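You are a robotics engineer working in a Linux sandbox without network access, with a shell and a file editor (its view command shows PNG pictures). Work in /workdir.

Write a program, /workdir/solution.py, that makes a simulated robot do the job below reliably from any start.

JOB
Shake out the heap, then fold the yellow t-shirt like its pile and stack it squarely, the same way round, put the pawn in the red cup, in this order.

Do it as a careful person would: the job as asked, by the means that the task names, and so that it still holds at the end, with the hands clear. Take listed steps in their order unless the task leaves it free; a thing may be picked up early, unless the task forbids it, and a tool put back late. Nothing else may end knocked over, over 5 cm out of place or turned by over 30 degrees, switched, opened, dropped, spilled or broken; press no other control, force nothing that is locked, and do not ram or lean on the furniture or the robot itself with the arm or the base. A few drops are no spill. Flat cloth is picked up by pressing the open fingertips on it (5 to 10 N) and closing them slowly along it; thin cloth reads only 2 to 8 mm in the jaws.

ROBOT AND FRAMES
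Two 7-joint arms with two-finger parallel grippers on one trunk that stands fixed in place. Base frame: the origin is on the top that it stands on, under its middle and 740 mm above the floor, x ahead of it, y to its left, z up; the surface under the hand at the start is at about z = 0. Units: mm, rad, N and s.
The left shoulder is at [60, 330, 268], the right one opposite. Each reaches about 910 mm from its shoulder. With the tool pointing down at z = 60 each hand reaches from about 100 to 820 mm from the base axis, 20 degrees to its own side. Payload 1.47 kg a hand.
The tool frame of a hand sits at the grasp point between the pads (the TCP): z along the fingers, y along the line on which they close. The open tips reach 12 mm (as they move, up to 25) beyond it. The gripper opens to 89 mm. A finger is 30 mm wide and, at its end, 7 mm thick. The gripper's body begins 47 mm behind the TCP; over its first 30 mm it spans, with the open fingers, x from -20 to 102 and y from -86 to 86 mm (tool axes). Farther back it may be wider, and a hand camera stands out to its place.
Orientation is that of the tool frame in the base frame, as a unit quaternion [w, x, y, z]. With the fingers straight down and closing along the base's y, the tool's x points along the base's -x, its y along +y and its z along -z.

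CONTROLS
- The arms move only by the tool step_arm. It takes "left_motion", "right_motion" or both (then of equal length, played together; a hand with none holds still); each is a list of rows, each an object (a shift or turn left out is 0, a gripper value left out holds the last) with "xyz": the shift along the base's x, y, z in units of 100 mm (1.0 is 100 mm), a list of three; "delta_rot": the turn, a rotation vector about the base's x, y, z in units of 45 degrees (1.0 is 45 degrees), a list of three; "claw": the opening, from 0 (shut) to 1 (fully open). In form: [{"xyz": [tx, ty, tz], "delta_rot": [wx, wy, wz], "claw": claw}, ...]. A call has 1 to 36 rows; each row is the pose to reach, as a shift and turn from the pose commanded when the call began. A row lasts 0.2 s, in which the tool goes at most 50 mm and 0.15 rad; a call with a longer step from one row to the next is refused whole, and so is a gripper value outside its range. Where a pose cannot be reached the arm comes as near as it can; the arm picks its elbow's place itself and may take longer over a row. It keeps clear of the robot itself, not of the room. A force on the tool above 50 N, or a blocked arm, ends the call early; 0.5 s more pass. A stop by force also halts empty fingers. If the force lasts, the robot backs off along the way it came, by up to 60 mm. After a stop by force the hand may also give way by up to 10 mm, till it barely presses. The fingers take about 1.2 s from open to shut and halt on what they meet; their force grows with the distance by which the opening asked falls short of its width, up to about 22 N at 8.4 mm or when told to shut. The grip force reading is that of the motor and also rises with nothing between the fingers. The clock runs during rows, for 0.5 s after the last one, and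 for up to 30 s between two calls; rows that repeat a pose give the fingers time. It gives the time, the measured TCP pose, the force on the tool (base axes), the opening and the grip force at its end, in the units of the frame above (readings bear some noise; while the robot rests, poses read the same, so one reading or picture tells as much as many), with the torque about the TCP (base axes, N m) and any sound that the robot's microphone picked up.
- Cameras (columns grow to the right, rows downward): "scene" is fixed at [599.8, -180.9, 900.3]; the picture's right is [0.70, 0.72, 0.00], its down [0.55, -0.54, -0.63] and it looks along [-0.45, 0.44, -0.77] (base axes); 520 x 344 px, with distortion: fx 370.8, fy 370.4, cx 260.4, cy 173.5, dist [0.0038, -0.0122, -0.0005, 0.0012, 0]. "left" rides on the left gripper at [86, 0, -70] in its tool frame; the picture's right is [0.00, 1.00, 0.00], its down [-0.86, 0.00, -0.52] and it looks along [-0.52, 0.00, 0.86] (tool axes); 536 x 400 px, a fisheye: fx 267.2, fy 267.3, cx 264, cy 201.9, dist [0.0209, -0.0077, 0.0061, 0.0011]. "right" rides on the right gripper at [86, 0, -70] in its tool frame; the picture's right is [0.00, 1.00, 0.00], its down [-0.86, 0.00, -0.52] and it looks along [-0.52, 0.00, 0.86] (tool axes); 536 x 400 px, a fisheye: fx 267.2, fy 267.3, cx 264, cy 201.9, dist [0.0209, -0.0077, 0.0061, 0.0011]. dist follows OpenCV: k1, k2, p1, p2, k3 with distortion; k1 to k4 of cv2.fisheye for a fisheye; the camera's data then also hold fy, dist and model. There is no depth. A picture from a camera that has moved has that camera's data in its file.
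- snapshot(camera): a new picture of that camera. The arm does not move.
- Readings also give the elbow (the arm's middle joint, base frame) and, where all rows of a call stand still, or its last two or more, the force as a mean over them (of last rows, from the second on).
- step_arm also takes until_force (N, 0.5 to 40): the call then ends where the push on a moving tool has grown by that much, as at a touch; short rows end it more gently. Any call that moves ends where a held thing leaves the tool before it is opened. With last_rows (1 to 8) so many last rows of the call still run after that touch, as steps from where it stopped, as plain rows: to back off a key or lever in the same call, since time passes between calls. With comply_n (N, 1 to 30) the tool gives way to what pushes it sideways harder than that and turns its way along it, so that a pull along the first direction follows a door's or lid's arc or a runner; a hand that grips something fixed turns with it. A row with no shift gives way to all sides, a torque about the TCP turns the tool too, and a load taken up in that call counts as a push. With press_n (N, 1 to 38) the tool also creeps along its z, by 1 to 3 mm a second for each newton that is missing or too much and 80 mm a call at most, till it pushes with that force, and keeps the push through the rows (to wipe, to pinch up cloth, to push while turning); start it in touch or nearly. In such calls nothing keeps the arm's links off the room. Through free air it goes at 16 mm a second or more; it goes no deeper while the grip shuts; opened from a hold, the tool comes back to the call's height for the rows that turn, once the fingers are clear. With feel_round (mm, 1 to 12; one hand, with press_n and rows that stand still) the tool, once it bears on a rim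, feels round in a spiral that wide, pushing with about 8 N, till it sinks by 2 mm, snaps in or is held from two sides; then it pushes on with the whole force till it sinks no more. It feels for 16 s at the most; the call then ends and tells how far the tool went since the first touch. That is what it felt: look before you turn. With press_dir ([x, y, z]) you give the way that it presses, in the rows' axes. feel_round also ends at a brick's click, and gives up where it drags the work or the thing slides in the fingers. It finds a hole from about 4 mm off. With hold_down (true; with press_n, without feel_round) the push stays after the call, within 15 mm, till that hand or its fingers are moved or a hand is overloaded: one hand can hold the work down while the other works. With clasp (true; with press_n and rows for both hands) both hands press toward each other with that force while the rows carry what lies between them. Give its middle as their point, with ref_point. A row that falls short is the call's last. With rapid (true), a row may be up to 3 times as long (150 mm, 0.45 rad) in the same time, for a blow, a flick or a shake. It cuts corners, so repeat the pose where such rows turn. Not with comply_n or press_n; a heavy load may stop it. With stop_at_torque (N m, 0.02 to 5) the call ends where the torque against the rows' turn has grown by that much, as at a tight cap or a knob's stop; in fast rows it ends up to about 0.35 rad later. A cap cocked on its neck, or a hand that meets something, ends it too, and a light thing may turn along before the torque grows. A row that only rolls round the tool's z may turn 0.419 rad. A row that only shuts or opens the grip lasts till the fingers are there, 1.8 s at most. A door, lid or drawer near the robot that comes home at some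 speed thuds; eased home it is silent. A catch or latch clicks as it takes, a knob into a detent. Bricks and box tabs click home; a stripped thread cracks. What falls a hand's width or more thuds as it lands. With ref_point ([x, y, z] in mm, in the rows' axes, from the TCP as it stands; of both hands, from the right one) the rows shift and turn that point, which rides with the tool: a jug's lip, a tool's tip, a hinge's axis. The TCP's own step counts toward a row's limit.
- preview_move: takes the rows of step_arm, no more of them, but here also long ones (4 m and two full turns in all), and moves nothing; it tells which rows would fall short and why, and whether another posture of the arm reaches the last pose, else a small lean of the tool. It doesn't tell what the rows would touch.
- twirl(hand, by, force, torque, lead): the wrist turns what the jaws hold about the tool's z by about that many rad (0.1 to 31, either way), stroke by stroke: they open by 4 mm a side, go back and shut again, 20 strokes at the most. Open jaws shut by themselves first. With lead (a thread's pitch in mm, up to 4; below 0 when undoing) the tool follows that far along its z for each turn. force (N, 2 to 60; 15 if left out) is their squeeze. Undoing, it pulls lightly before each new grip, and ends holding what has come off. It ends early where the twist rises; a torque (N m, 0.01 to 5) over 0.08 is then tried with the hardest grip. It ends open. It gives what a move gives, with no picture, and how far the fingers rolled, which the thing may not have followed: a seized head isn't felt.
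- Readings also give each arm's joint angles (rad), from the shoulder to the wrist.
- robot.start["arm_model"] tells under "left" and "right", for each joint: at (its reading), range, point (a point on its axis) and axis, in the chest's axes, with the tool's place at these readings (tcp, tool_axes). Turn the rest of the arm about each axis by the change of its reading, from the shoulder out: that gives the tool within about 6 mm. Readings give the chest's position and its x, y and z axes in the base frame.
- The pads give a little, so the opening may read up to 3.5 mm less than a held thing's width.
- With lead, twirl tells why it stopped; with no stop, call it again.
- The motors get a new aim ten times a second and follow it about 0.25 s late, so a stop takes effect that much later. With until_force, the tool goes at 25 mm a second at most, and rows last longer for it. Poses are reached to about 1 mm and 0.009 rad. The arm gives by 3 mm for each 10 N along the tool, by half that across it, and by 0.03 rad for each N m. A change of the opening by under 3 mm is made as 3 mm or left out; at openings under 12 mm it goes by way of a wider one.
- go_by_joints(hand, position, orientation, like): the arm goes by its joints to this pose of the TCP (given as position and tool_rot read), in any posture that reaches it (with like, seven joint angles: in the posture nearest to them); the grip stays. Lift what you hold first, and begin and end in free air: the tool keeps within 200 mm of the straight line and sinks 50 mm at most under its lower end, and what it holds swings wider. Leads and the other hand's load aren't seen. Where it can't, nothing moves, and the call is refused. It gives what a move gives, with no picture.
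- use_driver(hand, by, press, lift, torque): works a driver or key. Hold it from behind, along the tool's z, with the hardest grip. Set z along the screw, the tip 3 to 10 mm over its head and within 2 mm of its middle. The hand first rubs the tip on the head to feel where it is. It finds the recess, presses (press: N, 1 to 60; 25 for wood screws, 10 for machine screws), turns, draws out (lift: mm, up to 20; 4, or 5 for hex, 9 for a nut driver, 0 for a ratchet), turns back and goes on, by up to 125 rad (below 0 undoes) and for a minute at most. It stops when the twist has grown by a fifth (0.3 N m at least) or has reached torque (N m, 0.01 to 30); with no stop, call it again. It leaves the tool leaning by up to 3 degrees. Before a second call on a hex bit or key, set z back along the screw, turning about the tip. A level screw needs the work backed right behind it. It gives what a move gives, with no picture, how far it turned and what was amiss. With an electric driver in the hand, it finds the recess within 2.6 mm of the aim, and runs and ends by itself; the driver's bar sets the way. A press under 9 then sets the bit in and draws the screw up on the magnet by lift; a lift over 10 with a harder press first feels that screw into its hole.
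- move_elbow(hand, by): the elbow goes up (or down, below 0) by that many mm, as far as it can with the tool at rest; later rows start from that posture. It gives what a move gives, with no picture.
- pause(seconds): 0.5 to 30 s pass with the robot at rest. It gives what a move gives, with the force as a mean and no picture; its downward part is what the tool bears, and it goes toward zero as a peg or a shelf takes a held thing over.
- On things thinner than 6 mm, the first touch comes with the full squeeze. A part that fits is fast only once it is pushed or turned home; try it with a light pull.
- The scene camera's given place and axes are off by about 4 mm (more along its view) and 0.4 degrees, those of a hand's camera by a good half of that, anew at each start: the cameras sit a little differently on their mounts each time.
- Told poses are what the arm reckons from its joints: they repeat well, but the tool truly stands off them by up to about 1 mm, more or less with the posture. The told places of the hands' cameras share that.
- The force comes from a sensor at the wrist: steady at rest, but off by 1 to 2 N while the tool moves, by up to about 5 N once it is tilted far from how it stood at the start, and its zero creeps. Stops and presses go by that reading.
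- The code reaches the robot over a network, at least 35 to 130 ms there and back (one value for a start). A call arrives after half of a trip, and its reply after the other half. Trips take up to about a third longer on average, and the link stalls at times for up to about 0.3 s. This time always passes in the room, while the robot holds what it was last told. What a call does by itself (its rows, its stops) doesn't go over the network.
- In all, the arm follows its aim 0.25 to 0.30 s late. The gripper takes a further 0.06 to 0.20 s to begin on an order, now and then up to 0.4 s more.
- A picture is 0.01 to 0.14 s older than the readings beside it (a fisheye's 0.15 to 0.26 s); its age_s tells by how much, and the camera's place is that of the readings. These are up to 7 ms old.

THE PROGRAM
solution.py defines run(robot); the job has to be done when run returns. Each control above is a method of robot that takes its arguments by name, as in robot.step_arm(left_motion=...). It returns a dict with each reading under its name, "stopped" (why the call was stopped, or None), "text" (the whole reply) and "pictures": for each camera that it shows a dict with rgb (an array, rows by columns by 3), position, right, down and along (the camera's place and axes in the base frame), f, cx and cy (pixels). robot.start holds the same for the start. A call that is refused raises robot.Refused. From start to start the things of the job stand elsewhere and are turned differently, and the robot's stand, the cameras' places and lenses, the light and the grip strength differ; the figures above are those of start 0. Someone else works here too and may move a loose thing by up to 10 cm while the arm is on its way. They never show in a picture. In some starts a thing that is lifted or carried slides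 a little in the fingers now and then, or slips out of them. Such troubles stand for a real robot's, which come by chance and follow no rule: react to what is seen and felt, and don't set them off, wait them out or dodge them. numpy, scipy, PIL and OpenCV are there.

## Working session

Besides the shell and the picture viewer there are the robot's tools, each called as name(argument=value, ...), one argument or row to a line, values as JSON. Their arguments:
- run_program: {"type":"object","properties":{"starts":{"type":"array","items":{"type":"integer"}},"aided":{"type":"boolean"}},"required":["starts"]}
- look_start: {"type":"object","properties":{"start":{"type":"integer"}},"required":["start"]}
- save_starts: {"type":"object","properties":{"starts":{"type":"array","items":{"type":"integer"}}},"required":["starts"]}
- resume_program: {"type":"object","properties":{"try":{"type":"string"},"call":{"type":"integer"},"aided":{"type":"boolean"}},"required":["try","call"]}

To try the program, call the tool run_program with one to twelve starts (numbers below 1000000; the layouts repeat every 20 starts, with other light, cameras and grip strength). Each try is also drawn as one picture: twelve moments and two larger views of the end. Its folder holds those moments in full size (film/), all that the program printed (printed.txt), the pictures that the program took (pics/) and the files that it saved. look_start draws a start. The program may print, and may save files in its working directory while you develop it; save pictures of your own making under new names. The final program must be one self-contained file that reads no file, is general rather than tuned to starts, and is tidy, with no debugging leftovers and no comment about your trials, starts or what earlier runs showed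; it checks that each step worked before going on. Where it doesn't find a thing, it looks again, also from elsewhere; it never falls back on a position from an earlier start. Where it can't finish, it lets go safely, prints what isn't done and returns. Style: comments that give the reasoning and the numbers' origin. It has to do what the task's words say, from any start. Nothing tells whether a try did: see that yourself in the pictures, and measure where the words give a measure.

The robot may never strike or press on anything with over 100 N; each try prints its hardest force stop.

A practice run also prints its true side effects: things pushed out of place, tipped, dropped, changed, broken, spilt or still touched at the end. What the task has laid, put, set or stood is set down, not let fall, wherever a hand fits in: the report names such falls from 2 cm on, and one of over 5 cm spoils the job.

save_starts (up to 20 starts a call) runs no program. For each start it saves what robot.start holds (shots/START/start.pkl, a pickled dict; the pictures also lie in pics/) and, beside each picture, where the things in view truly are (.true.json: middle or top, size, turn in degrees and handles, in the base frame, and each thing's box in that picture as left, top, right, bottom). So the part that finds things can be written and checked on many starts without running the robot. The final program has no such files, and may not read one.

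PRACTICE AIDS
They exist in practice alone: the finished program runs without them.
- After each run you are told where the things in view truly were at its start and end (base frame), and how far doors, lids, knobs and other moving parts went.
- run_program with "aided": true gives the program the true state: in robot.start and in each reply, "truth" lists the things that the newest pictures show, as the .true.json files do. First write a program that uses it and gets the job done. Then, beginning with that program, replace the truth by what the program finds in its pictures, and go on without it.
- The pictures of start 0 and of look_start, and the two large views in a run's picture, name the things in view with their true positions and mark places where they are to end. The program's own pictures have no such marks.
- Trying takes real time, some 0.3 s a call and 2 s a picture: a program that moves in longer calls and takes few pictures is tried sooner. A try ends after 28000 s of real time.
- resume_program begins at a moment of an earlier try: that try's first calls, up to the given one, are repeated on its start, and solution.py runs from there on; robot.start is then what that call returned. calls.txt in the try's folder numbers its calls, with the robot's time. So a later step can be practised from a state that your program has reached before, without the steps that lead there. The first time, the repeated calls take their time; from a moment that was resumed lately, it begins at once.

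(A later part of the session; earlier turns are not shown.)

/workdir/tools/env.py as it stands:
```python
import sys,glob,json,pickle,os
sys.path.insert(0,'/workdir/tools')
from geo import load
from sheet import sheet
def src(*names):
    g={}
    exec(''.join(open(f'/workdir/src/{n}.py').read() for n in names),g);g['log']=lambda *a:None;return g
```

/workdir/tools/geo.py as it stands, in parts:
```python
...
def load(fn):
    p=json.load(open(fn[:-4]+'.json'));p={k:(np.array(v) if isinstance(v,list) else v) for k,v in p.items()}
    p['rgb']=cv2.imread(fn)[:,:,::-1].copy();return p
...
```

```bash
cd /workdir && sed -n 1,420p src/c_job.py
```

```text
# ---------------------------------------------------------------- the job

# The left hand waits high up, so that the right one can work under it.
PARK = {'left': pose((570, 335), 470, 0, (30, 0)), 'right': pose((430, -400), 300, 0)}
READY = {'left': pose((400, 325), 200, 0), 'right': pose((330, 130), 200, 60)}     # on the way to the pawn
CLEAR = 120.0       # height at which the hands travel: over the cup, and over the pile with the shirt on it
HELD = 1.5          # two layers of cloth read 2 mm in the jaws, one layer or none less than this
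GRIP_U = 64.0       # two hands hold the folded shirt this far from its middle, just within its edges
APART = 14.0        # hands that close together lean apart by this much, which leaves 15 mm between them


class Job:
    def __init__(self, robot):
        self.arms = Arms(robot)
        self.pile = self.pile_size = None
        self.pile_top = 40.0    # until it is measured, a guess that only steers the camera
        self.lane = None        # y of the free stretch of table on which the shirt is worked
        self.on_pile = False    # whether the shirt may have been left on the pile
        self.picks = 0          # how often it was picked up by one point; each time takes another

    # ------------------------------------------------------------ looking

    def park(self, hand):
        if norm(self.arms.now(hand)[:3] - PARK[hand][:3]) > 40:
            self.arms.swing(hand, PARK[hand])

    def make_room(self, hand):
        """Lift both hands off the work and park the other one."""
        self.arms.rise(CLEAR)
        self.park(HANDS[hand == 'left'])

    def look(self, xy, height, plane=4.0, hand=None, name=None):
        hand = hand or ('left' if xy[1] > 180 else 'right')
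        self.make_room(hand)
        self.arms.swing(hand, self.arms.vantage(hand, xy, height))
        return View(self.arms.picture(hand, name), plane)

    def cloth_in(self, view):
        """The loose shirt: the largest patch of its yellow apart from the pile."""
        corners = box_corners(self.pile, self.pile_size / 2 + 16)    # the pile's shirts lie a little askew
        pile = hull_region(np.vstack([corners, view.cast(corners, self.pile_top)]))
        cloth = morph(view.yellow | view.teal, cv2.MORPH_CLOSE, 8) & ~pile & (GRID[..., 0] < self.arms.wall - 4)
        found = [patch for patch in blobs(morph(cloth, cv2.MORPH_OPEN, 6), 5000) if view.is_cloth(patch)]
        return ndimage.binary_fill_holes(found[0]) if found else None

    def find_shirt(self, xy=None, height=480, plane=4.0, name=None):
        """A view that shows the whole shirt from above, and the shirt in it."""
        x = self.arms.wall - 240
        spots = [(x, self.lane), (x, self.lane - 250), (x, self.lane + 250), (250, self.lane)]
        spots = spots if xy is None else [xy] + spots
        for _ in range(len(spots) + 2):
            spot = spots.pop(0)
            view = self.look(spot, height, plane, name=name)
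            shirt = self.cloth_in(view)
            if shirt is not None:
                aside = norm(GRID[shirt].mean(0) - spot)
                if aside < 25 or aside < 100 and view.shows_all(shirt):
                    return view, shirt
                spots.insert(0, GRID[shirt].mean(0))
            if not spots:
                break
            height = 480
        raise Setback('the shirt is nowhere to be seen')

    def survey(self):
        """Find the wall, the pile and the stretch of table that has room for the flat shirt."""
        arms = self.arms
        left = arms.now('left')
        if self.lane is not None:
            self.make_room('right')
        elif left[1] > 340:     # it may begin close to a wall, so it is drawn in before it turns
            drawn_in = placed(left, (max(left[0], 330), left[1] - 80))
            arms.play({'left': [(p, None) for p in np.linspace(left, drawn_in, 8)[1:]]})
        arms.swing('right', arms.vantage('right', (500, -220), 520))
        wide = View(arms.picture('right'))
        arms.wall = far_wall(wide)
        known = self.pile or folded_in(View(wide.picture, self.pile_top))[1]
        self.find_pile(None if known is None else known.origin)
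        taken = morph(wide.seen & ~wide.pale & ~morph(wide.yellow, cv2.MORPH_DILATE, 30), cv2.MORPH_OPEN, 20)
        taken |= hull_region(box_corners(self.pile, self.pile_size / 2 + 8))
        room = outside_by(taken & (GRID[..., 0] < arms.wall - 30))
        outline = np.vstack([along_edges(BODY), along_edges(SLEEVES)])

        def crowding(y):
            # 30 mm all round; of equally free lanes, the one in which both arms work at ease.
            gaps = sample(room, Frame((arms.wall - LENGTH - 30, y), 0).at(*outline.T))
            return max(0.0, 30 - gaps.min()) + 0.05 * abs(y + 150)

        self.lane = float(min(range(-330, 101, 5), key=crowding))
        log('wall', arms.wall, 'lane', self.lane, crowding(self.lane))  #DBG

    def find_pile(self, xy):
        """Measure the pile from straight above, and the first time also its height."""
        arms = self.arms
        spots = [(330, 120), (330, 300), (220, 0), (450, -50), (300, -300)]
        spots = spots if xy is None else [xy] + spots
        for _ in range(len(spots) + 1):
            spot = spots.pop(0)
            hand = 'left' if spot[1] > 180 else 'right'
            above = self.look(spot, 380, self.pile_top, hand, name='pile')
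            cloth, kite = folded_in(above)
            # Once the pile is known, a kite far from its place is that of the loose shirt.
            if kite is not None and (self.pile is None or norm(kite.origin - self.pile.origin) < 140):
                if norm(kite.origin - spot) < 50:
                    break
                spots.insert(0, kite.origin)
            spots = spots or [spot]
        else:
            self.on_pile = self.pile is not None    # the loose shirt may hide it
            raise Setback('the pile of yellow t-shirts is nowhere to be seen')
        if self.pile is None:
            # A second picture with the hand merely shifted: the error in the camera's mount cancels.
            arms.go({hand: shifted(arms.now(hand), (0, -110))})
            aside = View(arms.picture(hand), self.pile_top)
            again = folded_in(aside)[1]
            if again is None:
                raise Setback('the pile of yellow t-shirts cannot be measured')
            self.pile_top = float(np.clip(height_from([(aside, again.origin), (above, kite.origin)]), 15, 120))
            cloth, better = folded_in(View(above.picture, self.pile_top))
            kite = better or kite
        self.pile, self.pile_size = fit_folded(cloth, kite)
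        arms.free_y = max(arms.free_y, box_corners(self.pile, self.pile_size / 2)[:, 1].max())
        log('pile', self.pile.origin, self.pile.angle, self.pile_size, self.pile_top, 'kite', kite.origin, kite.angle, *[(np.round(t['centre']).astype(int).tolist(), t['yaw'] + 90) for t in self.arms.truth or [] if t['name'].startswith('folded y')][:1])  #DBG

    # ------------------------------------------------------------ gripping cloth

    def pinch(self, grips, opening=30.0, press=7.0, floor=4.0, curl=0.0):
        """Pinch up the cloth's edge with each of {hand: (pose, inward)}; tell whether all hold.

        The inner finger presses on the cloth at the pose and stays there, while the outer one
        sweeps the edge up against it. `curl` tips the hand further inward as it shuts, which keeps
        the outer finger on the table when the inner one rests on many layers.
        """
        arms = self.arms
        starts = {}
        for hand, (p, inward) in grips.items():
            tilt, sideways = np.sin(np.radians([abs(p[4:] @ inward), norm(p[4:] - inward * (p[4:] @ inward))]))
            starts[hand] = placed(p, p[:2] - inward * opening / 2,
                                  floor + 0.8 * FINGER * sideways + (opening / 2 + 7) * tilt)
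            arms.swing(hand, placed(starts[hand], z=floor + CLEAR))
        arms.go({hand: [shifted(p, up=10), p] for hand, p in starts.items()}, step=[35, 10], opening=opening)
        if any(norm(arms.now(hand)[:2] - p[:2]) > 10 for hand, p in starts.items()):
            raise Setback('the cloth is out of reach')
        thick = curl or floor > 10
        if thick:
            arms.go({hand: arms.now(hand) for hand in grips}, hold=2, press_n=press)
        paths = {}
        for hand, (p, inward) in grips.items():
            sink = opening / 2 * np.sin(np.radians(p[4:] @ inward))
            stroke = np.r_[inward * opening / 2, -sink, 0, curl * inward]
            # The press goes no deeper while the jaws shut, so the first rows give it time.
            gaps = [opening] * (0 if thick else 2) + [*np.linspace(opening, 13, int(opening / 9)), 0, 0]
            paths[hand] = [(arms.now(hand) + stroke * (1 - gap / opening), gap) for gap in gaps]
        arms.play(paths, press_n=press)
        if any(arms.gap(hand) > 10 for hand in grips):    # a row that fell short ended the call
            arms.go({hand: arms.now(hand) for hand in grips}, opening=0, hold=1)
        return all(arms.gap(hand) > HELD for hand in grips)

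    def pinch_edge(self, grips_at, floor=4.0):
        """Pinch with the grips that a function gives for a depth; if any is empty, go deeper and harder."""
        for depth, press, curl in ((22, 7, 0), (32, 9, 10)):
            grips = grips_at(depth)
            if self.pinch(grips, depth + 8, press, floor, curl):
                return depth
            self.release({hand: -inward for hand, (_, inward) in grips.items()}, sweep=8)
            self.arms.rise(CLEAR, list(grips))
        raise Setback('the cloth could not be pinched')

    def pinch_tip(self, hand, tip, inward):
        """Pinch a tip of the cloth, a little aslant if the wall or the arm's reach asks for it."""
        options = []
        for turn in (0, 20, -20, 40, -40):
            cost, p = self.arms.stance(hand, [tip + 15 * inward], heading(inward) + turn)
            options.append((cost + abs(turn), p, unit(heading(inward) + turn)))
        _, p, way = cheapest(options)
        self.pinch_edge(lambda depth: {hand: (placed(p, tip + depth * inward), way)})

    def release(self, ways, sweep=20.0, up=3.0):
        """Open {hand: way} and stroke the pinched edge flat along that way, then back off upward."""
        goals = {}
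        for hand, way in ways.items():
            p = self.arms.now(hand)
            # A hand tilted along its jaws lifts as it opens, so that the lower finger does not dig in.
            lift = 15 * np.sin(np.radians(abs(p[4:] @ way)))
            goals[hand] = [shifted(p, up=lift), shifted(p, sweep * way, up + 2 * lift),
                           shifted(p, 0.6 * sweep * way, 60 + 2 * lift)]
        self.arms.go(goals, step=[10, 12, 40], opening=30)

    def check_held(self, hands):
        if any(self.arms.gap(hand) < 0.8 for hand in hands):
            raise Setback('the shirt slipped out of the fingers')

    def shake(self, hands):
        """Three brisk bobs of 70 mm down from where the hands stand, which loosen the folds."""
        high = {hand: self.arms.now(hand) for hand in hands}
        self.arms.play({hand: [(shifted(p, up=-70), None), (p, None)] * 3 + [(p, None)] * 2
                        for hand, p in high.items()}, rapid=True)
        self.check_held(hands)

    def put_down(self):
        """After a setback: set whatever is held down on the free table, and lift the hands off."""
        arms = self.arms
        holding = [hand for hand in HANDS if arms.opening[hand] == 0 and arms.gap(hand) > 0.5]
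        with suppress(Setback):     # whatever happens here, the hands still have to open
            arms.rise(CLEAR, [hand for hand in HANDS if hand not in holding])
            if holding and (self.on_pile or max(arms.now(hand)[2] for hand in holding) > 60):
                if len(holding) == 1:
                    self.park(HANDS[holding[0] == 'left'])
                way = np.array([arms.wall - 200, self.lane]) - np.mean([arms.now(hand)[:2] for hand in holding], 0)
                high = {hand: placed(arms.now(hand), z=max(230, arms.now(hand)[2])) for hand in holding}
                route = [{hand: shifted(p, part * way) for hand, p in high.items()} for part in (0, 0.3, 0.6, 1)]
                route.append({hand: placed(p, z=50) for hand, p in route[-1].items()})
                arms.go(in_turn(*map(arms.eased, route)), step=35)
                arms.go({hand: placed(arms.now(hand), z=12) for hand in holding}, step=10, until_force=4)
                self.on_pile = False
        with suppress(Setback):
            arms.go({hand: arms.now(hand) for hand in HANDS}, opening=40, hold=2)
            arms.rise(CLEAR)

    def persist(self, step, times, seconds):
        """Try a step until it works; returns None, or what went wrong the last time."""
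        end = self.arms.reading['time_s'] + seconds
        for _ in range(times):
            try:
                return step()
            except Setback as setback:
                log('SETBACK', setback)  #DBG
                trouble = str(setback)
                self.put_down()
                if self.arms.reading['time_s'] > V['limit'] and step == self.do_shirt: break  #DBG
            if self.arms.reading['time_s'] > end:
                break
        return trouble

    # ------------------------------------------------------------ shaking out and spreading

    def both(self, x, z, half, yaws):
        """The hands to either side of the lane, leaning in toward the cloth between them."""
        return self.arms.eased({hand: pose((x, self.lane + SIDE[hand] * half), z, yaws[hand], (0, -15 * SIDE[hand]))
                                for hand in HANDS}, unit(0))

    def hang_taut(self, z, half, most, step, yaws):
        """Lift the shirt by both hands, pull it taut and shake it; returns half the hands' distance."""
        arms = self.arms
        x = arms.wall - 250
        arms.go(in_turn({hand: shifted(arms.now(hand), up=80) for hand in HANDS}, self.both(x, z, half, yaws)), hold=2)
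        self.check_held(HANDS)
        slack = arms.force('right')[1] - arms.force('left')[1]
        # Step by step, because the force reads true only at rest; 2 N in the cloth is taut.
        while half < most:
            half += step
            arms.go(self.both(x, z, half, yaws), hold=1)
            self.check_held(HANDS)
            if arms.force('right')[1] - arms.force('left')[1] - slack > 4:
                half -= 0.8 * step
                arms.go(self.both(x, z, half, yaws))
                break
        log('half', half)  #DBG
        self.shake(HANDS)
        return half

    def pick_up(self, shirt):
        """Take the shirt by one point with the right hand; tell whether that was a tip.

        A cuff serves best, then any tip. Every third time it is the top layer in the middle, which
        parts two layers that would be pinched together at their edges.
        """
        cuffs = [(edge.at(25, 0), edge.v) for edge, _, flaws in straight_edges(shirt, CUFF, 25)[:1] if flaws < 10]
        tips = cuffs + tips_of(shirt)[:2] * 2
        turn, self.picks = self.picks % 3, self.picks + 1
        log('pick', turn, *[t[0] for t in tips[:3]])  #DBG
        if turn < 2:
            self.pinch_tip('right', *tips[turn])
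        else:
            self.pinch_top(middle_of(shirt), 8)
        return turn < 2

    def pinch_top(self, xy, floor):
        self.make_room('right')
        closing = self.arms.azimuth('right', xy) + 90      # which leaves the hand free to lean outward
        p = self.arms.stance('right', [xy], closing)[1]
        if not self.pinch({'right': (p, unit(closing))}, opening=45, floor=floor):
            raise Setback('the cloth could not be pinched')

    def take_off_pile(self):
        """Take a shirt that was badly laid by its middle, be that on the pile or beside it."""
        beside = self.cloth_in(self.look((self.pile.origin + [self.arms.wall - 200, self.lane]) / 2, 480))
        self.on_pile = False    # if the pinch comes up empty, it is not there
        if beside is not None and area(beside) > 18000:     # half of the folded shirt
            self.pinch_top(middle_of(beside), 12)
        else:
            self.pinch_top(self.pile.origin, self.pile_top + 22)

    def draw_out(self):
        """Shake the shirt from the right hand and lay it across the lane, still holding it.

        What hangs lowest from any point is a corner or a sleeve. Returns that end and its distance.
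        """
        arms = self.arms
        x, yaw = arms.wall - 155, np.clip(arms.now('right')[3], -90, 110)
        hang = arms.eased({'right': pose((x - 50, self.lane + 50), 520, yaw)})
        arms.go(in_turn(arms.eased({'right': shifted(arms.now('right'), up=150)}), hang))
        self.shake(['right'])
        # The longest way across the shirt is 430 mm: at that height the lowest end meets the table.
        arms.go(in_turn(arms.eased({'right': pose((x, self.lane + 175), 430, yaw)}),
                        arms.eased({'right': pose((x, self.lane - 240), 15, yaw)})), step=[45, 40])
        self.check_held(['right'])
        arms.swing('left', arms.vantage('left', (x - 30, self.lane + 120), 380))
        rope = self.cloth_in(View(arms.picture('left', 'rope')))
        if rope is None:
            raise Setback('the shirt is not where it was laid')
        grip = arms.now('right')[:2]
        end, inward = farthest(rope, lambda points: np.linalg.norm(points - grip, axis=1))
        log('rope', end, inward * 100, norm(end - grip))  #DBG
        return end, inward, norm(end - grip)

    def lay_by_ends(self, by_tip):
        """From one grip of the right hand to two tips that lie far apart, and a lay by these."""
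        end, inward, length = self.draw_out()
        if length < 335 or not by_tip:      # the grip is not at a true tip, but this end is one
            self.release({'right': unit(-90)})
            self.make_room('right')
            self.pinch_tip('right', end, inward)
            end, inward, length = self.draw_out()
        self.pinch_tip('left', end, inward)
        return self.lay_by_tips(length / 2 - 20)

    def lay_by_tips(self, half):
        """Hang the shirt by the two held tips and lay it down away from the robot."""
        arms = self.arms
        yaws = {'left': np.clip(arms.now('left')[3], -170, 70), 'right': np.clip(arms.now('right')[3], -110, 110)}
        half = self.hang_taut(410, half, 230, 9, yaws)
        # About 280 mm hang below the hands; coming down at 45 degrees lays them without slack.
        arms.go(in_turn(self.both(arms.wall - 400, 280, half, yaws), self.both(arms.wall - 110, 20, half, yaws)),
                step=[45, 40])
        self.check_held(HANDS)
        ends = [arms.now(hand)[:2] for hand in HANDS]
        self.release({hand: unit(90 * SIDE[hand]) for hand in HANDS})
        return ends

    def lay_by_sleeves(self, shirt, ends):
        """After a lay by a sleeve and the opposite hem corner, lay the shirt by both sleeves.

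        The other sleeve then lies farthest from the line between the two, and nearer to the corner.
        """
        apex = farthest(shirt, lambda points: -points[:, 0])
        side = 1 if norm(ends[0] - apex[0]) > norm(ends[1] - apex[0]) else -1
        sleeve = farthest(shirt, lambda points: side * points[:, 1] + 0.3 * points[:, 0])
        tips = dict(zip(HANDS, (sleeve, apex)[::side]))
        log('sleeves', tips['left'][0], tips['right'][0])  #DBG
        self.park('right')
        for hand in HANDS:
            self.pinch_tip(hand, *tips[hand])
        return self.lay_by_tips(max(150, norm(sleeve[0] - apex[0]) / 2 - 20))

    def take_hem(self, hem, span):
        """Pinch both hem corners; returns half their distance and the yaws for a hem across the lane."""
        arms = self.arms
        across = Frame(hem.origin, hem.angle if abs(hem.angle) < 115 else wrap(hem.angle + 180))
        half = min(span / 2 - 12, HALF_WIDTH - 16)
        # Both cameras stand out to the right, unless the right wrist cannot turn that far.
        facing = across.angle - 90 - arms.azimuth('right', across.at(-half, 0)) < -145
        yaws = {'left': -90, 'right': 90 if facing else -90}
        leans = {'left': -15 * facing * across.u, 'right': np.zeros(2)}

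        def grips_at(depth):
            return {hand: (arms.eased({hand: pose(across.at(SIDE[hand] * half, 0) + depth * hem.v, 0,
                                                  across.angle + yaws[hand], leans[hand])}, across.u)[hand], hem.v)
                    for hand in HANDS}

        self.park('right')
        self.pinch_edge(grips_at)
        return half, yaws

    def lay_by_hem(self, hem, span):
        """Hang the shirt by its hem corners and lay it toward the robot, with the collar at the wall."""
        arms = self.arms
        half, yaws = self.take_hem(hem, span)
        half = self.hang_taut(400, half - 3, HALF_WIDTH - 17, 4, yaws)
        arms.go(self.both(arms.wall - 45, LENGTH + 5, half, yaws), hold=2)
        arms.go(self.both(arms.wall - 10 - LENGTH, 12, half, yaws), step=40)
        self.check_held(HANDS)
        self.release({hand: unit(180) for hand in HANDS})

    def lay_aside(self, hem, span):
        """Give the hem a quarter turn and lay it down, so that the hands can swap corners.

        The left hand leaves its corner near the robot, where the right one takes it next.
        """
        arms = self.arms
        half, yaws = self.take_hem(hem, span)

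        def station(y, z, angle):
            frame = Frame((arms.wall - 250, self.lane + y), angle)
            # The wrists lean apart, or the left one would meet the right forearm.
            return arms.eased({hand: pose(frame.at(SIDE[hand] * half, 0), z, angle + yaws[hand],
                                          -SIDE[hand] * (6 * frame.u + 10 * unit(90))) for hand in HANDS})

        # Straight down at first, which heaps up the rest; then the last 150 mm are laid flat.
        arms.go(in_turn({hand: shifted(arms.now(hand), up=80) for hand in HANDS}, station(0, 350, 0), station(0, 350, 40),
                        station(-15, 330, 80), station(-15, 160, 80), station(130, 12, 80)), step=40)
        self.check_held(HANDS)
        self.release({hand: unit(80) for hand in HANDS})

    def spread(self):
        """Shake the shirt out and leave it flat, face down, with the collar away from the robot."""
        ends, laid_by = None, []
        if self.on_pile:
            self.take_off_pile()
            ends, laid_by = self.lay_by_ends(False), ['tips']
            self.find_pile(self.pile.origin)
        for _ in range(12):
            view, shirt = self.find_shirt(name='spread')
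            body, misses = fit_outline(shirt, FLAT_OUTLINE)
            hems = [edge[:2] for edge in straight_edges(shirt, 2 * HALF_WIDTH - 10, 26) if edge[2] < 16]
            face_up = area((view.teal | view.red) & shirt) > 150
            log('spread', laid_by[-3:], 'whole', body.origin, body.angle, misses.mean(), misses.max(), 'hem', *[(e[0].origin.round().tolist(), round(e[0].angle), round(e[1]), round(float(e[2]), 1)) for e in straight_edges(shirt, 276, 26)[:1]], 'area', area(shirt), 'print', area((view.teal | view.red) & shirt))  #DBG
            if laid_by[-1:] == ['hem'] and not face_up and misses.mean() < 4.8 and misses.max() < 26:
```

```bash
cd /workdir && sed -n 420,840p src/c_job.py
```

```text
            if laid_by[-1:] == ['hem'] and not face_up and misses.mean() < 4.8 and misses.max() < 26:
                return body, shirt
            if laid_by[-1:] == ['hem'] and face_up and misses.mean() < 9 and hems:
                self.lay_aside(*hems[0])
                laid_by.append('aside')
            elif hems and laid_by and laid_by[-2:] != ['hem'] * 2:
                self.lay_by_hem(*hems[0])
                laid_by.append('hem')
            elif laid_by[-1:] == ['tips'] and laid_by[-3:] != ['tips'] * 3 and area(shirt) > 0.55 * FLAT_AREA:
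                ends = self.lay_by_sleeves(shirt, ends)
                laid_by.append('tips')
            else:
                ends, laid_by = self.lay_by_ends(self.pick_up(shirt)), ['tips']
            if self.arms.reading['time_s'] > V['limit'] + 100: raise Setback('time')  #DBG
        raise Setback('the shirt does not come to lie flat')

    # ------------------------------------------------------------ folding

    def fold_in(self, body, shirt, side, v, line, height=14.0):
        """Turn the edge of one side, taken at v, over the line at u = `line`, and let go at that height."""
        arms = self.arms
        inward = -side * body.u
        edge = side * extent(body, shirt, v=v, band=12)[side > 0]
        log('fold_in', side, v, 'edge', edge)  #DBG
        if edge < line + 22:
            return
        p = arms.stance('right', [body.at(side * edge, v), body.at(0, v)], heading(inward))[1]
        depth = self.pinch_edge(lambda depth: {'right': (placed(p, body.at(side * (edge - depth), v)), inward)})
        start = arms.now('right')
        first, last = side * body.local(start)[0], 2 * line - (edge - depth)
        radius = (first - last) / 2
        # Over an arc a little flatter than a half circle, so that the rest is never dragged.
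        arc = [placed(start, body.at(side * (last + radius * (1 + np.cos(turn))), v),
                      6 + 0.9 * radius * np.sin(turn) + (height - 6) * turn / np.pi)
               for turn in np.radians([35, 70, 105, 140, 180])]
        arms.go({'right': arc}, step=22)
        self.release({'right': inward}, sweep=15 if v > ARMPIT else 30, up=8 if v > ARMPIT else 3)

    def tighten(self, body, side, v, edge, excess):
        """Draw a flap further in where its fold bulges: a pinch from above takes only the flap."""
        arms = self.arms
        inward = -side * body.u
        p = arms.stance('right', [body.at(side * (edge - 32), v)], heading(inward))[1]
        log('tighten', side, v, edge, excess)  #DBG
        # The pinch itself takes the fold in by 10 mm; beyond that, it follows the flap at half the pace.
        if self.pinch({'right': (p, inward)}, opening=24, press=4, floor=8) and excess > 12:
            arms.go({'right': shifted(arms.now('right'), 2 * (excess - 10) * inward, 8)}, step=10)
        self.release({'right': inward}, sweep=4)

    def fold_sides(self, body, shirt):
        """Fold both sides onto the back, to the pile's width; returns the strip."""
        half = self.pile_size[0] / 2 + 6    # the pile's rounded edges make it look narrower than it is
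        middle = body.at(0, LENGTH / 2)
        # The lower part goes first, which keeps the hem's corners clean.
        for side in (1, -1):
            self.fold_in(body, shirt, side, 55, half - 3)
        shirt = self.find_shirt(middle, 430, 8, 'side')[1]
        # A sleeve is taken at its thickest, and the second one comes to lie on the first.
        for side, height, slack in ((1, 18, 5), (-1, 30, 1)):
            self.fold_in(body, shirt, side, 275, half - slack, height)
        # Between the two grips the folds bulge by about 10 mm; pulling at so little only pleats the back.
        allowed = 14
        for _ in range(4):
            shirt = self.find_shirt(middle, 430, 8, 'strip')[1]
            widest = {side: max((side * extent(body, shirt, v=v, band=12)[side > 0], v) for v in range(30, 331, 20))
                      for side in (1, -1)}
            log('strip', box_around(shirt, body.angle)[1], 'half', half, *[np.array([side * extent(body, shirt, v=v, band=12)[side > 0] for v in range(30, 331, 20)]) for side in (1, -1)], 'neck', body.local([t for t in self.arms.truth if t['name'] == 'yellow t-shirt'][0]['neck']) if self.arms.truth else '')  #DBG
            if max(widest.values())[0] < half + allowed:
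                return shirt
            for side, (edge, v) in widest.items():
                if edge > half + 30:
                    self.fold_in(body, shirt, side, v, half - 7, height=24)
                elif edge >= half + allowed:
                    self.tighten(body, side, v, edge, edge - half)
        raise Setback('the sides do not stay folded')

    def pair(self, frame, v, z, tilt=0.0, half=GRIP_U, apart=APART):
        """Both hands on a folded shirt, with the jaws along it and both cameras to the right."""
        return {hand: pose(frame.at(SIDE[hand] * half, v), z, frame.angle - 90,
                           tilt * frame.v - SIDE[hand] * apart * frame.u) for hand in HANDS}

    def eased_pair(self, frame, v, z, tilt, half):
        """The same, as near to that tilt as walls and reach allow; each hand may also lean out further."""
        options = []
        for trial in range(-84, 37, 4):
            leans = [(1.5 * more, self.pair(frame, v, z, trial, half, APART + more)) for more in (0, 8, 16)]
            best = {hand: cheapest([(cost + 3 * self.arms.strain(hand, poses[hand]), poses[hand]) for cost, poses in leans])
                    for hand in HANDS}
            options.append((abs(trial - tilt) + sum(cost for cost, _ in best.values()),
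                            {hand: p for hand, (_, p) in best.items()}))
        return cheapest(options)[1]

    def fold_up(self, body, shirt):
        """Carry the hem up to the shoulders; returns roughly where the folded shirt then lies."""
        arms = self.arms
        # The line from the middle of the hem to that of the shoulders, so that the one comes onto the other.
        low, high = (body.at(np.mean(extent(body, shirt, v=v, band=25)), v) for v in (45, 300))
        strip = Frame(low, heading(high - low))
        collar = extent(strip, shirt, u=0, band=GRIP_U)[1]
        hem = {hand: extent(strip, shirt, u=SIDE[hand] * GRIP_U)[0] for hand in HANDS}
        depth = self.pinch_edge(lambda depth: {hand: (self.pair(strip, hem[hand] + depth, 0)[hand], strip.v)
                                               for hand in HANDS[::-1]}, floor=8)
        # The hem is to end 30 mm short of the collar's tips: it gains 20 mm when the shirt is turned
        # over, and must still lie under the jaws. What the jaws hold falls forward as they open.
        goal = collar - V['short'] - depth
        starts = {hand: arms.now(hand) for hand in HANDS}
        radius = {hand: (goal - strip.local(p)[1]) / 2 for hand, p in starts.items()}
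        # The fingers come to point ahead, which keeps the hands off the wall.
        arc = [arms.eased({hand: p + np.r_[strip.v * radius[hand] * (1 - np.cos(turn)),
                                           0.85 * radius[hand] * np.sin(turn) + 14 * turn / np.pi,
                                           0, 24 * strip.v * turn / np.pi]
                           for hand, p in starts.items()}, strip.v)
               for turn in np.radians([30, 60, 90, 120, 150, 180])]
        arms.go(in_turn(*arc), step=35)
        self.check_held(HANDS)
        self.release({hand: strip.v for hand in HANDS}, sweep=30, up=-8)
        return Frame(strip.at(0, collar - LENGTH / 4), strip.angle)

    def measure_folded(self, guess, name=None):
        """The frame and outline of the folded shirt on the table, which must be of the pile's size."""
        shirt = self.find_shirt(guess.origin, 370, 12, name)[1]
        frame, size = box_around(shirt, guess.angle)
        log('packet', frame.origin, frame.angle, size, area(shirt) / size.prod())  #DBG
        # It gathers by about 10 mm across when it is carried.
        if (np.abs(size - self.pile_size - [15, 5]) > [24, 20]).any() or area(shirt) < 0.78 * size.prod():
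            raise Setback('the fold is not neat')
        return frame, shirt

    # ------------------------------------------------------------ stacking

    def spin(self, folded, goal):
        """Turn the folded shirt on the table from one frame to another, both with v toward the fold.

        Two spread fingertips at 10 N take all layers along; much less slips, much more crumples.
        """
        arms = self.arms
        p = pose(folded.at(0, 10), 14, folded.angle - 90)
        arms.swing('right', placed(p, z=CLEAR))
        arms.go({'right': [placed(p, z=40), p]}, step=[40, 15], opening=70)
        arms.go({'right': arms.now('right')}, hold=3, press_n=10)
        start = arms.now('right')
        # The cloth lags by about 5 degrees. The fingers open as they turn, which keeps it smooth.
        way = np.r_[goal.at(0, 10) - start[:2], 0, goal.angle - folded.angle - 5, 0, 0]
        parts = np.linspace(0, 1, 6 + int(abs(way[3]) / 7))[1:]
        arms.play({'right': [(start + way * part, 70 + (WIDE - 70) * part) for part in parts]}, press_n=10)

    def scoop(self, folded, shirt, depth):
        """Take all layers at both shoulders, one hand after the other, and lift them a little.

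        Returns the v at which the hands then hold, or None if a layer stayed behind and all was laid back.
        """
        arms = self.arms
        edges = {hand: extent(folded, shirt, u=SIDE[hand] * GRIP_U, band=12)[0] for hand in HANDS}
        # Both take it equally far from the fold, or it would hang and lie askew.
        line = np.mean(list(edges.values())) + depth
        for hand in HANDS[::-1]:
            p = pose(folded.at(SIDE[hand] * GRIP_U, line), 0, folded.angle - 90, 15 * folded.v)
            self.pinch({hand: (p, folded.v)}, opening=line - edges[hand] + 12, press=8, curl=16)
            p = shifted(arms.now(hand), up=6)
            p[4:] = 15 * folded.v - SIDE[hand] * (22 if hand == 'right' else 5) * folded.u    # room for the other
            arms.go({hand: p})
        v = np.mean([folded.local(arms.now(hand))[1] for hand in HANDS])
        if all(arms.gap(hand) > HELD for hand in HANDS):
            arms.go(self.eased_pair(folded, v + 25, 70, 10, GRIP_U + 2), step=25)
            # What the jaws hold shows up to 20 mm behind them; a layer left on the table, 36 mm or more.
            jaws = Frame(np.mean([arms.now(hand)[:2] for hand in HANDS], 0), folded.angle)
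            behind = trailing(View(arms.picture('right', 'lifted'), 3), jaws)
            log('left behind', behind)  #DBG
            if behind < 28:
                return v
        arms.go(self.pair(folded, v - 12, 18), step=20)
        self.release({hand: -folded.v for hand in HANDS})
        return None

    def lay_on_pile(self, folded, v, hanging):
        """Hang the folded shirt by its collar end and lay it on the pile, which turns it face up.

        The jaws hold it at v, with a length of `hanging` below them.
        """
        arms, pile = self.arms, self.pile
        half = GRIP_U + 4.5     # a little taut
        carry = self.pile_top + hanging + 50
        arms.go(in_turn(self.eased_pair(folded, v + 60, 190, 0, half), self.eased_pair(folded, v + 40, carry, 0, half)),
                step=30)
        self.check_held(HANDS)
        start, edge = folded.at(0, v + 40), Frame(pile.at(0, -self.pile_size[1] / 2), pile.angle)
        route = [Frame(start + part * (edge.origin - start), folded.angle + part * (pile.angle - folded.angle))
                 for part in (0.2, 0.4, 0.6, 0.8, 1)]
        self.on_pile = True
        # The fingers come to point back along the cloth where they can; then the cloth swings out.
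        arms.go(in_turn(*(self.eased_pair(frame, 0, carry, -8 * (index + 1), half) for index, frame in enumerate(route))),
                step=[35, 35, 35, 30, 20], hold=3)
        self.check_held(HANDS)
        # The fold meets the pile at its near edge, and the hands sweep forward and down round it.
        stations = [self.eased_pair(edge, ahead * hanging, self.pile_top + up * hanging, -40, half)
                    for ahead, up in ((0.03, 1.05), (0.51, 0.8), (0.84, 0.48), (0.96, 0.23))]
        # The last pose must leave room for the stroke with which the hands let go.
        stations.append({hand: placed(p, p[:2] - 30 * pile.v, self.pile_top + 17)
                         for hand, p in self.eased_pair(edge, hanging + 30, self.pile_top + 70, -40, half).items()})
        arms.go(in_turn(*stations), step=[15, 20, 25, 15, 10])
        self.check_held(HANDS)
        self.release({hand: pile.v for hand in HANDS}, sweep=30)

    def stack(self, folded):
        """Turn the collar end toward the robot, where both hands reach it, and carry it to the pile."""
        arms = self.arms
        to = np.array([arms.wall - 170, np.clip(-160, self.lane - 80, self.lane + 80)])
        # Slanted, or the right wrist would be stretched straight as it scoops.
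        goal = Frame(to, arms.azimuth('right', to - [60, GRIP_U]) + 32)
        self.spin(Frame(folded.origin, folded.angle + 180), goal)
        self.find_pile(self.pile.origin)
        for depth in V['depth'] + np.array([0, 8, 4]):
            folded, shirt = self.measure_folded(goal, 'spun')
            if folded.angle > goal.angle + 9:   # the left hand would meet the right forearm
                self.spin(folded, goal)
                folded, shirt = self.measure_folded(goal, 'spun')
            v = self.scoop(folded, shirt, depth)
            if v is not None:
                log('held', v, 64)  #DBG
                return self.lay_on_pile(folded, v, extent(folded, shirt, u=0, band=GRIP_U)[1] - v)
        raise Setback('the folded shirt could not be picked up whole')

    def check_stack(self):
        """The print must show squarely over the pile's, and no cloth reach far beyond the pile's edges."""
        pile = self.pile
        view = self.look(pile.origin, 400, self.pile_top + 20, name='placed')
        cloth = morph(ndimage.binary_fill_holes(view.yellow), cv2.MORPH_OPEN, 4)
        stack = next((patch for patch in blobs(cloth, 5000) if patch[near(pile.origin, 30)].any()), None)
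        kite = next((kite for kite in view.kites() if norm(kite.origin - pile.origin) < 60), None)
        if stack is None or kite is None:
            raise Setback('the shirt does not lie face up on the pile')
        local = pile.local(GRID[stack])
        log('placed', local.min(0), local.max(0), pile.local(kite.origin), wrap(kite.angle - pile.angle), 'size', self.pile_size)  #DBG
        # The job allows 25 mm; the pile looks 6 mm smaller on each side, and as much is kept in hand.
        if (np.abs(local).max(0) > self.pile_size / 2 + 25).any() or (np.ptp(local, axis=0) > self.pile_size + [32, 25]).any():
            raise Setback('the shirt sticks out over the pile')
        if (np.abs(pile.local(kite.origin) - (0, 3)) > 17).any() or abs(wrap(kite.angle - pile.angle)) > 9:
            raise Setback('the shirt lies askew on the pile')

    def do_shirt(self):
        if not self.on_pile:
            self.survey()
        body, shirt = self.spread()
        shirt = self.fold_sides(body, shirt)
        self.stack(self.measure_folded(self.fold_up(body, shirt), 'packet')[0])
        self.check_stack()
        if V['redo']: V['redo'] = 0; raise Setback('test')  #DBG
        self.on_pile = False

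    # ------------------------------------------------------------ the pawn

    def find_pawn_and_cup(self):
        """The pawn as pawns_in gives it (None if it is in the cup) and the cup's middle."""
        pawn = cup = None
        spots = [(330, 300), (450, 330), (300, 50), (520, 100), (350, -250), (350, -500)]
        while spots:
            spot = spots.pop(0)
            view = self.look(spot, 450, PAWN_HEIGHT / 2, name='things')
            pawn = pawn or next(iter(pawns_in(view)), None)
            for middle in cups_in(View(view.picture, CUP_HEIGHT)):
                if norm(middle - view.eye[:2]) < 130 and holds_pawn(View(view.picture, PAWN_HEIGHT), middle):
                    return None, middle
                if cup is None:
                    # The pawn may be in it, or near it.
                    self.arms.free_y = max(self.arms.free_y, middle[1] + 55)
                    spots[:0] = [middle - (50, 30), middle - (170, 30)]
                    cup = middle
            if cup is not None and pawn is not None:
                return pawn, cup
        raise Setback('the red cup is nowhere to be seen' if cup is None else 'the pawn is nowhere to be seen')

    def plan_carry(self, pawn, lie, cup):
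        """Ways to do it, the easiest first: a hand, and its poses at the pawn and in the cup.

        Both have the same lean about the closing line, so that the pawn stands in the cup as it did before.
        """
        arms = self.arms
        arms.free_y = max(arms.free_y, pawn[1] + 60, cup[1] + 55)
        # What the hand must keep off, as (middle, radius, bottom, top): the arms' columns and shoulders, and the pile.
        posts = [(arms.shoulder[hand][:2], *size) for hand in HANDS for size in ((75, 0, 999), (115, 150, 999))]
        if self.pile is not None:
            posts += [(xy, 55, 0, self.pile_top + 50) for xy in box_corners(self.pile, self.pile_size / 2 - 40)]
        points = np.vstack([HULL, [[x, y, z] for x in (-FINGER, FINGER) for y, z in ((-37, 0), (37, 0), (-80, -70), (80, -70))]])
        low = 13 if lie is None else 4

        def ranked(hand, lean, xy, posts, yaws):
            options = []
            for yaw in yaws:
                p = pose(xy, low + FINGER * np.sin(np.radians(abs(lean))), yaw, lean * unit(yaw))
                at = p[:3] + rotation(p).apply(points)
                gaps = [np.max([np.linalg.norm(at[:, :2] - middle, axis=1) - radius, bottom - at[:, 2], at[:, 2] - top], 0).min()
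                        for middle, radius, bottom, top in posts]
                way = [peering(p, CUP_HEIGHT), placed(p, z=CLEAR)] if xy is cup else [backed(p, 100)]
                strain = 2 * max(arms.strain(hand, q) for q in [p] + way)
                options.append((np.maximum(0, 15 - np.array(gaps)).sum() + strain + 0.03 * abs(yaw - arms.azimuth(hand, xy)), p))
            return sorted(options, key=lambda option: option[0])

        yaws = np.arange(-180, 240, 15)
        plans = []
        for hand in HANDS:
            for lean in range(-30, 31, 6):
                put = ranked(hand, lean, cup, posts, yaws)[0]
                takes = ranked(hand, lean, pawn, posts + [(cup, 46, 0, CUP_HEIGHT)],
                               yaws if lie is None else wrap(lie) + np.array([-180, 0, 180]))
                plans += [(cost + put[0] + abs(lean), hand, take, put[1]) for cost, take in takes[:6:2]]
        for plan in sorted(plans, key=lambda plan: plan[0])[:3]: log('plan', *plan)  #DBG
        return [plan[1:] for plan in sorted(plans, key=lambda plan: plan[0])]

    @staticmethod
    def way_in(hand, take):
        """From the open table down along the fingers, to 50 mm short of the pawn."""
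        return [np.r_[READY[hand][:3], (READY[hand][3:] + take[3:]) / 2], backed(take, 100), backed(take, 50)]

    def take_pawn(self, pawn, lie, cup):
        """Grip the pawn and lift it; returns the hand, and its poses at the pawn and in the cup."""
        arms, last = self.arms, None
        for hand, take, put in self.plan_carry(pawn, lie, cup)[:30]:
            if hand != last:
                self.make_room(hand)
                arms.swing(hand, READY[hand])
            last = hand
            # The pawn may stand close to the robot's own parts, so the way is tried out first, with
            # a reserve, and the hand leaves by the same way.
            way = self.way_in(hand, take)
            if not arms.reaches(hand, way + [take, backed(take, -12)]):
                continue
            arms.go({hand: way}, step=[45, 45, 25], opening=60)
            arms.go({hand: take}, step=5, until_force=5)    # gently, for it may have been moved under a finger
            touched, arrived = arms.reading['stopped'], norm(arms.now(hand)[:3] - take[:3]) < 8
            if arrived:
                arms.go({hand: take}, opening=0, hold=1)
            held = arrived and abs(arms.gap(hand) - PAWN_WIDTH) < 8
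            if not held:
                arms.go({hand: arms.now(hand)}, opening=60, hold=2)
            arms.go({hand: way[::-1]}, step=[15, 30, 45])
            if held:
                return hand, take, put
            if touched or arrived:
                raise Setback('the pawn is not where it was seen')
        raise Setback('the pawn is out of reach')

    def put_back(self, hand, take):
        """Stand the pawn where it was taken."""
        arms, way = self.arms, self.way_in(hand, take)
        arms.go({hand: way}, step=[45, 45, 25])
        arms.go({hand: backed(take, -4)}, step=5, until_force=5)
        arms.go({hand: arms.now(hand)}, opening=60, hold=2)
        arms.go({hand: way[::-1]}, step=[15, 30, 45])

    def peer_at_cup(self, hand, p):
        """Bring the camera close to the cup, which may have been moved; returns the picture and its middle."""
        for _ in range(3):
            self.arms.go({hand: peering(p, CUP_HEIGHT)})
            picture = self.arms.picture(hand)
            found = [xy for xy in cups_in(View(picture, CUP_HEIGHT)) if norm(xy - p[:2]) < 150]
            log('peer', p[:2], *found, [(t['name'], t['centre'][:2]) for t in self.arms.truth or [] if t['name'] in ('pawn', 'red cup')])  #DBG
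            if not found:
                break
            if norm(found[0] - p[:2]) < 25:
                return picture, found[0]
            p = placed(p, found[0])
        raise Setback('the cup is not where it was seen')

    def set_pawn(self, hand, p):
        """Lower the pawn until it touches and let go; tell whether that was about as low as p."""
        arms = self.arms
        arms.go({hand: [placed(p, z=max(110, arms.now(hand)[2] - 30)), placed(p, z=CUP_HEIGHT + 35)]}, step=[30, 15])
        arms.go({hand: shifted(p, up=-4)}, step=5, until_force=5)
        log('down', arms.now(hand)[2] - p[2])  #DBG
        # The cup's floor is 4 mm thick and the pawn may have slid; the rim would stop it 45 mm higher.
        down = arms.now(hand)[2] < p[2] + 28
        if down:
            arms.go({hand: arms.now(hand)}, opening=PAWN_WIDTH + 10, hold=2)
        arms.go({hand: placed(arms.now(hand), z=110)}, step=20)
        return down

    def do_pawn(self):
        arms = self.arms
        pawn, cup = self.find_pawn_and_cup()
        log('things', pawn, cup)  #DBG
        if pawn is None:
            return
        hand, take, put = self.take_pawn(*pawn, cup)
        try:
            for _ in range(3):
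                put = placed(put, self.peer_at_cup(hand, put)[1])
                if arms.gap(hand) < 8:
                    raise Setback('the pawn slipped out of the fingers')
                # Leaning fingers need more of the cup's width on one side.
                if self.set_pawn(hand, shifted(put, 0.3 * put[4:])):
                    break
            else:
                raise Setback('the pawn does not go into the cup')
        except Setback:
            if arms.opening[hand] == 0 and arms.gap(hand) > 8:
                self.put_back(hand, take)
            raise
        arms.rise(CLEAR, [hand])
        picture, cup = self.peer_at_cup(hand, put)
        if not holds_pawn(View(picture, PAWN_HEIGHT), cup):
            raise Setback('the pawn is not in the cup')


def run(robot):
    V.update(VARIANTS.get(start_no(robot), {})); log('START', start_no(robot), V)  #DBG
    job = Job(robot)
    # One go at the shirt takes about 270 s, one at the pawn about 35 s.
    for step, seconds, what in ((job.do_shirt, 2200, 'the yellow t-shirt is not neatly stacked on its pile'),
                                (job.do_pawn, 300, 'the pawn is not in the red cup')):
        trouble = job.persist(step, 10, seconds)
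        if trouble:
            print(f'Not done: {what} ({trouble}).')
    with suppress(Setback):
        job.arms.rise(200)
```

```bash
cd /workdir && ls runs/030_start16/*.png | head -50; grep -n -E "spread|STOP|SETBACK|wall" runs/030_start16/log.txt | cut -c1-330 | head -40; cat tools/zoom.py; cat tools/sheet.py
```

```text
runs/030_start16/film.png
runs/030_start16/v003_survey.png
runs/030_start16/v006_pile.png
runs/030_start16/v009_pile.png
runs/030_start16/v011_find_pile.png
runs/030_start16/v014_spread.png
runs/030_start16/v016_spread.png
runs/030_start16/v024_rope.png
runs/030_start16/v042_spread.png
runs/030_start16/v052_survey.png
runs/030_start16/v055_pile.png
runs/030_start16/v058_spread.png
runs/030_start16/v066_rope.png
runs/030_start16/v085_spread.png
runs/030_start16/v104_spread.png
runs/030_start16/v119_spread.png
runs/030_start16/v134_spread.png
runs/030_start16/v142_rope.png
runs/030_start16/v153_rope.png
runs/030_start16/v169_spread.png
runs/030_start16/v185_spread.png
runs/030_start16/v196_spread.png
runs/030_start16/v213_things.png
runs/030_start16/v221_peer_at_cup.png
runs/030_start16/v228_peer_at_cup.png
14:wall 728.0 lane -55.0 4.75
17:[14] snap right spread {'own_corners': [[272, -11, 2], [359, -30, 2], [449, -56, 6], [333, 99, 1]], 'neck': [467, 44, 8], 'top_z': 121, 'lies_open': 0.23}
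19:[16] snap right spread {'own_corners': [[272, -11, 2], [359, -30, 2], [449, -56, 6], [333, 99, 1]], 'neck': [467, 44, 8], 'top_z': 121, 'lies_open': 0.23}
20:spread [] whole [250, -22] 19.76 84.06 174.35 hem area 24824.0 print 12.0
49:[42] snap right spread {'own_corners': [[356, -232, 3], [380, 46, 6], [602, 125, 12], [625, -282, 18]], 'neck': [594, -78, 2], 'top_z': 36, 'lies_open': 0.71}
50:spread ['tips'] whole [488, 67] -81.36 18.58 72.67 hem ([368.0, -89.0], -5, 279, 4.6) area 84832.0 print 0.0
54:[46] t=92.0 r=550 pinch L[385, 38, 22, -94, -1, 0] F[-1, 1, -2] o=29.6 q=[0.6, 0.2, 0.2, 2.4, -0.1, 0.6, -0.9] R[366, -216, 28, -94, 0, 0] F[-1, -1, 4] o=30.4 q=[-0.4, -0.1, 0.7, 2.7, 0.2, 0.5, 1.9]  STOP stopped in row 5 (right hand): the force on the tool passed its limit at 50 N (the readings are from after the
55:SETBACK stopped in row 5 (right hand): the force on the tool passed its limit at 50 N (the readings are from after the stop); the commanded pose is now the measured one
66:wall 728.0 lane -50.0 5.0
69:[58] snap right spread {'own_corners': [[355, -232, 2], [382, 49, 4], [602, 125, 12], [625, -282, 18]], 'neck': [594, -78, 2], 'top_z': 36, 'lies_open': 0.71}
70:spread [] whole [488, 67] -81.4 18.54 72.32 hem ([369.0, -86.0], -5, 276, 4.4) area 84648.0 print 0.0
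100:[85] snap right spread {'own_corners': [[474, -38, 12], [628, 121, 2], [391, 76, 3], [625, -276, 10]], 'neck': [431, -155, 2], 'top_z': 32, 'lies_open': 0.62}
101:spread ['tips'] whole [510, 98] -81.35 19.13 58.8 hem ([513.0, -208.0], 52, 290, 27.7) area 73488.0 print 468.0
122:[104] snap right spread {'own_corners': [[363, -188, 12], [388, 86, 2], [574, 191, 8], [627, -222, 5]], 'neck': [577, -2, 21], 'top_z': 32, 'lies_open': 0.75}
123:spread ['tips', 'tips'] whole [488, -190] 86.64 16.25 83.69 hem ([362.0, -49.0], 1, 281, 9.5) area 89468.0 print 0.0
139:[119] snap right spread {'own_corners': [[322, -189, 10], [335, 73, 1], [548, 120, 1], [597, -179, 1]], 'neck': [674, -8, 2], 'top_z': 37, 'lies_open': 0.88}
140:spread ['tips', 'tips', 'hem'] whole [309, -50] 4.82 4.65 26.51 hem ([325.0, -50.0], -1, 281, 12.8) area 106704.0 print 0.0
156:[134] snap right spread {'own_corners': [[320, -192, 10], [331, 71, 9], [556, 111, 1], [596, -167, 1]], 'neck': [666, 0, 2], 'top_z': 28, 'lies_open': 0.87}
157:spread ['tips', 'hem', 'hem'] whole [303, -50] 6.13 5.65 28.93 hem ([321.0, -51.0], 0, 287, 10.7) area 105856.0 print 0.0
196:[169] snap right spread {'own_corners': [[400, -140, 12], [644, -243, 13], [481, -42, 12], [437, 147, 1]], 'neck': [628, 141, 11], 'top_z': 26, 'lies_open': 0.65}
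197:spread ['tips'] whole [516, -203] 79.34 21.89 52.4 hem ([530.0, -196.0], 66, 274, 2.5) area 78432.0 print 0.0
214:[185] snap right spread {'own_corners': [[321, 96, 8], [324, -175, 11], [641, -190, 20], [598, 89, 1]], 'neck': [680, -51, 10], 'top_z': 29, 'lies_open': 0.87}
215:spread ['tips', 'hem'] whole [317, -43] 0.65 4.36 11.55 hem ([323.0, -45.0], 0, 276, 4.3) area 104652.0 print 560.0
226:[196] snap right spread {'own_corners': [[346, 121, 11], [614, 94, 2], [620, -66, 1], [333, -51, 1]], 'neck': [497, -53, 6], 'top_z': 46, 'lies_open': 0.55}
227:spread ['tips', 'hem', 'aside'] whole [622, 20] -167.63 30.35 82.63 hem ([481.0, 102.0], -96, 277, 5.5) area 66268.0 print 0.0
240:SETBACK time
261:[223] t=463.9 r=2471 set_pawn L[344, 577, 18, 45, 0, 0] F[0, 0, 0] o=24.1 q=[-0.4, 0.1, -0.3, 2.6, 0.1, 0.5, 0.0] ey=372 STOP stopped in row 17 (left hand): the force on the tool changed by as much as was asked; the commanded pose now l
# zoom.py out cols scale half files... : crops round the picture's yellow middle
import sys,cv2,numpy as np;sys.path.insert(0,'/workdir/tools')
from sheet import sheet
from geo import load
from env import src
g=src('a_motion','b_vision')
ims=[];h=int(sys.argv[4])
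for f in sys.argv[5:]:
    p=load(f);t=p.get('truth');c=g['project'](p,t['centre']).astype(int) if t else np.array([268,120])
    im=cv2.copyMakeBorder(cv2.imread(f),h,h,h,h,0);ims.append(im[c[1]:c[1]+2*h,c[0]:c[0]+2*h])
sheet(ims,sys.argv[1],int(sys.argv[2]),float(sys.argv[3]),[f.replace('runs/','')[:-4] for f in sys.argv[5:]])
import sys,cv2,numpy as np
def sheet(files,out,cols=4,scale=1.0,labels=None):
    ims=[]
    for i,f in enumerate(files):
        im=cv2.imread(f) if isinstance(f,str) else f.copy()
        im=cv2.resize(im,None,fx=scale,fy=scale,interpolation=cv2.INTER_AREA if scale<1 else cv2.INTER_CUBIC)
        lab=labels[i] if labels else (f[-28:] if isinstance(f,str) else str(i))
        cv2.putText(im,lab,(4,14),0,0.45,(0,0,0),3);cv2.putText(im,lab,(4,14),0,0.45,(255,255,255),1)
        ims.append(im)
    h=max(i.shape[0] for i in ims);w=max(i.shape[1] for i in ims)
    rows=(len(ims)+cols-1)//cols
    S=np.zeros((rows*h,cols*w,3),np.uint8)
    for k,i in enumerate(ims):
        r,c=divmod(k,cols);S[r*h:r*h+i.shape[0],c*w:c*w+i.shape[1]]=i
    cv2.imwrite(out,S)
if __name__=='__main__':
    sheet(sys.argv[4:],sys.argv[1],int(sys.argv[2]),float(sys.argv[3]))
```

```bash
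cd /workdir && python3 tools/sheet.py /tmp/s.png 2 1.3 runs/030_start16/v003_survey.png runs/030_start16/v042_spread.png runs/030_start16/v119_spread.png runs/030_start16/v134_spread.png; python3 - <<'E'
import json
for s in (0,6,16):
    for t in json.load(open(f'/workdir/shots/{s}/pics/000_scene.true.json')) if False else []: pass
import glob
for f in glob.glob('/workdir/shots/16/**/*scene*.true.json',recursive=True):
    d=json.load(open(f))
    for t in (d if isinstance(d,list) else d.get('things',d)):
        print({k:v for k,v in t.items() if k in('name','centre','size','yaw','top_z')})
E
```

```text
{'name': 'yellow t-shirt', 'centre': [371.0, 7.0, 35.0], 'top_z': 121.0}
{'name': 'pawn', 'centre': [173.0, 604.0, 23.0], 'size': [24.0, 24.0, 46.0], 'yaw': -95.0}
{'name': 'red cup', 'centre': [342.0, 578.0, 29.0], 'size': [92.0, 90.0, 58.0], 'yaw': -69.0}
{'name': 'folded yellow t-shirt', 'centre': [396.0, 312.0, 30.0], 'size': [180.0, 199.0, 20.0], 'yaw': -97.0}
```

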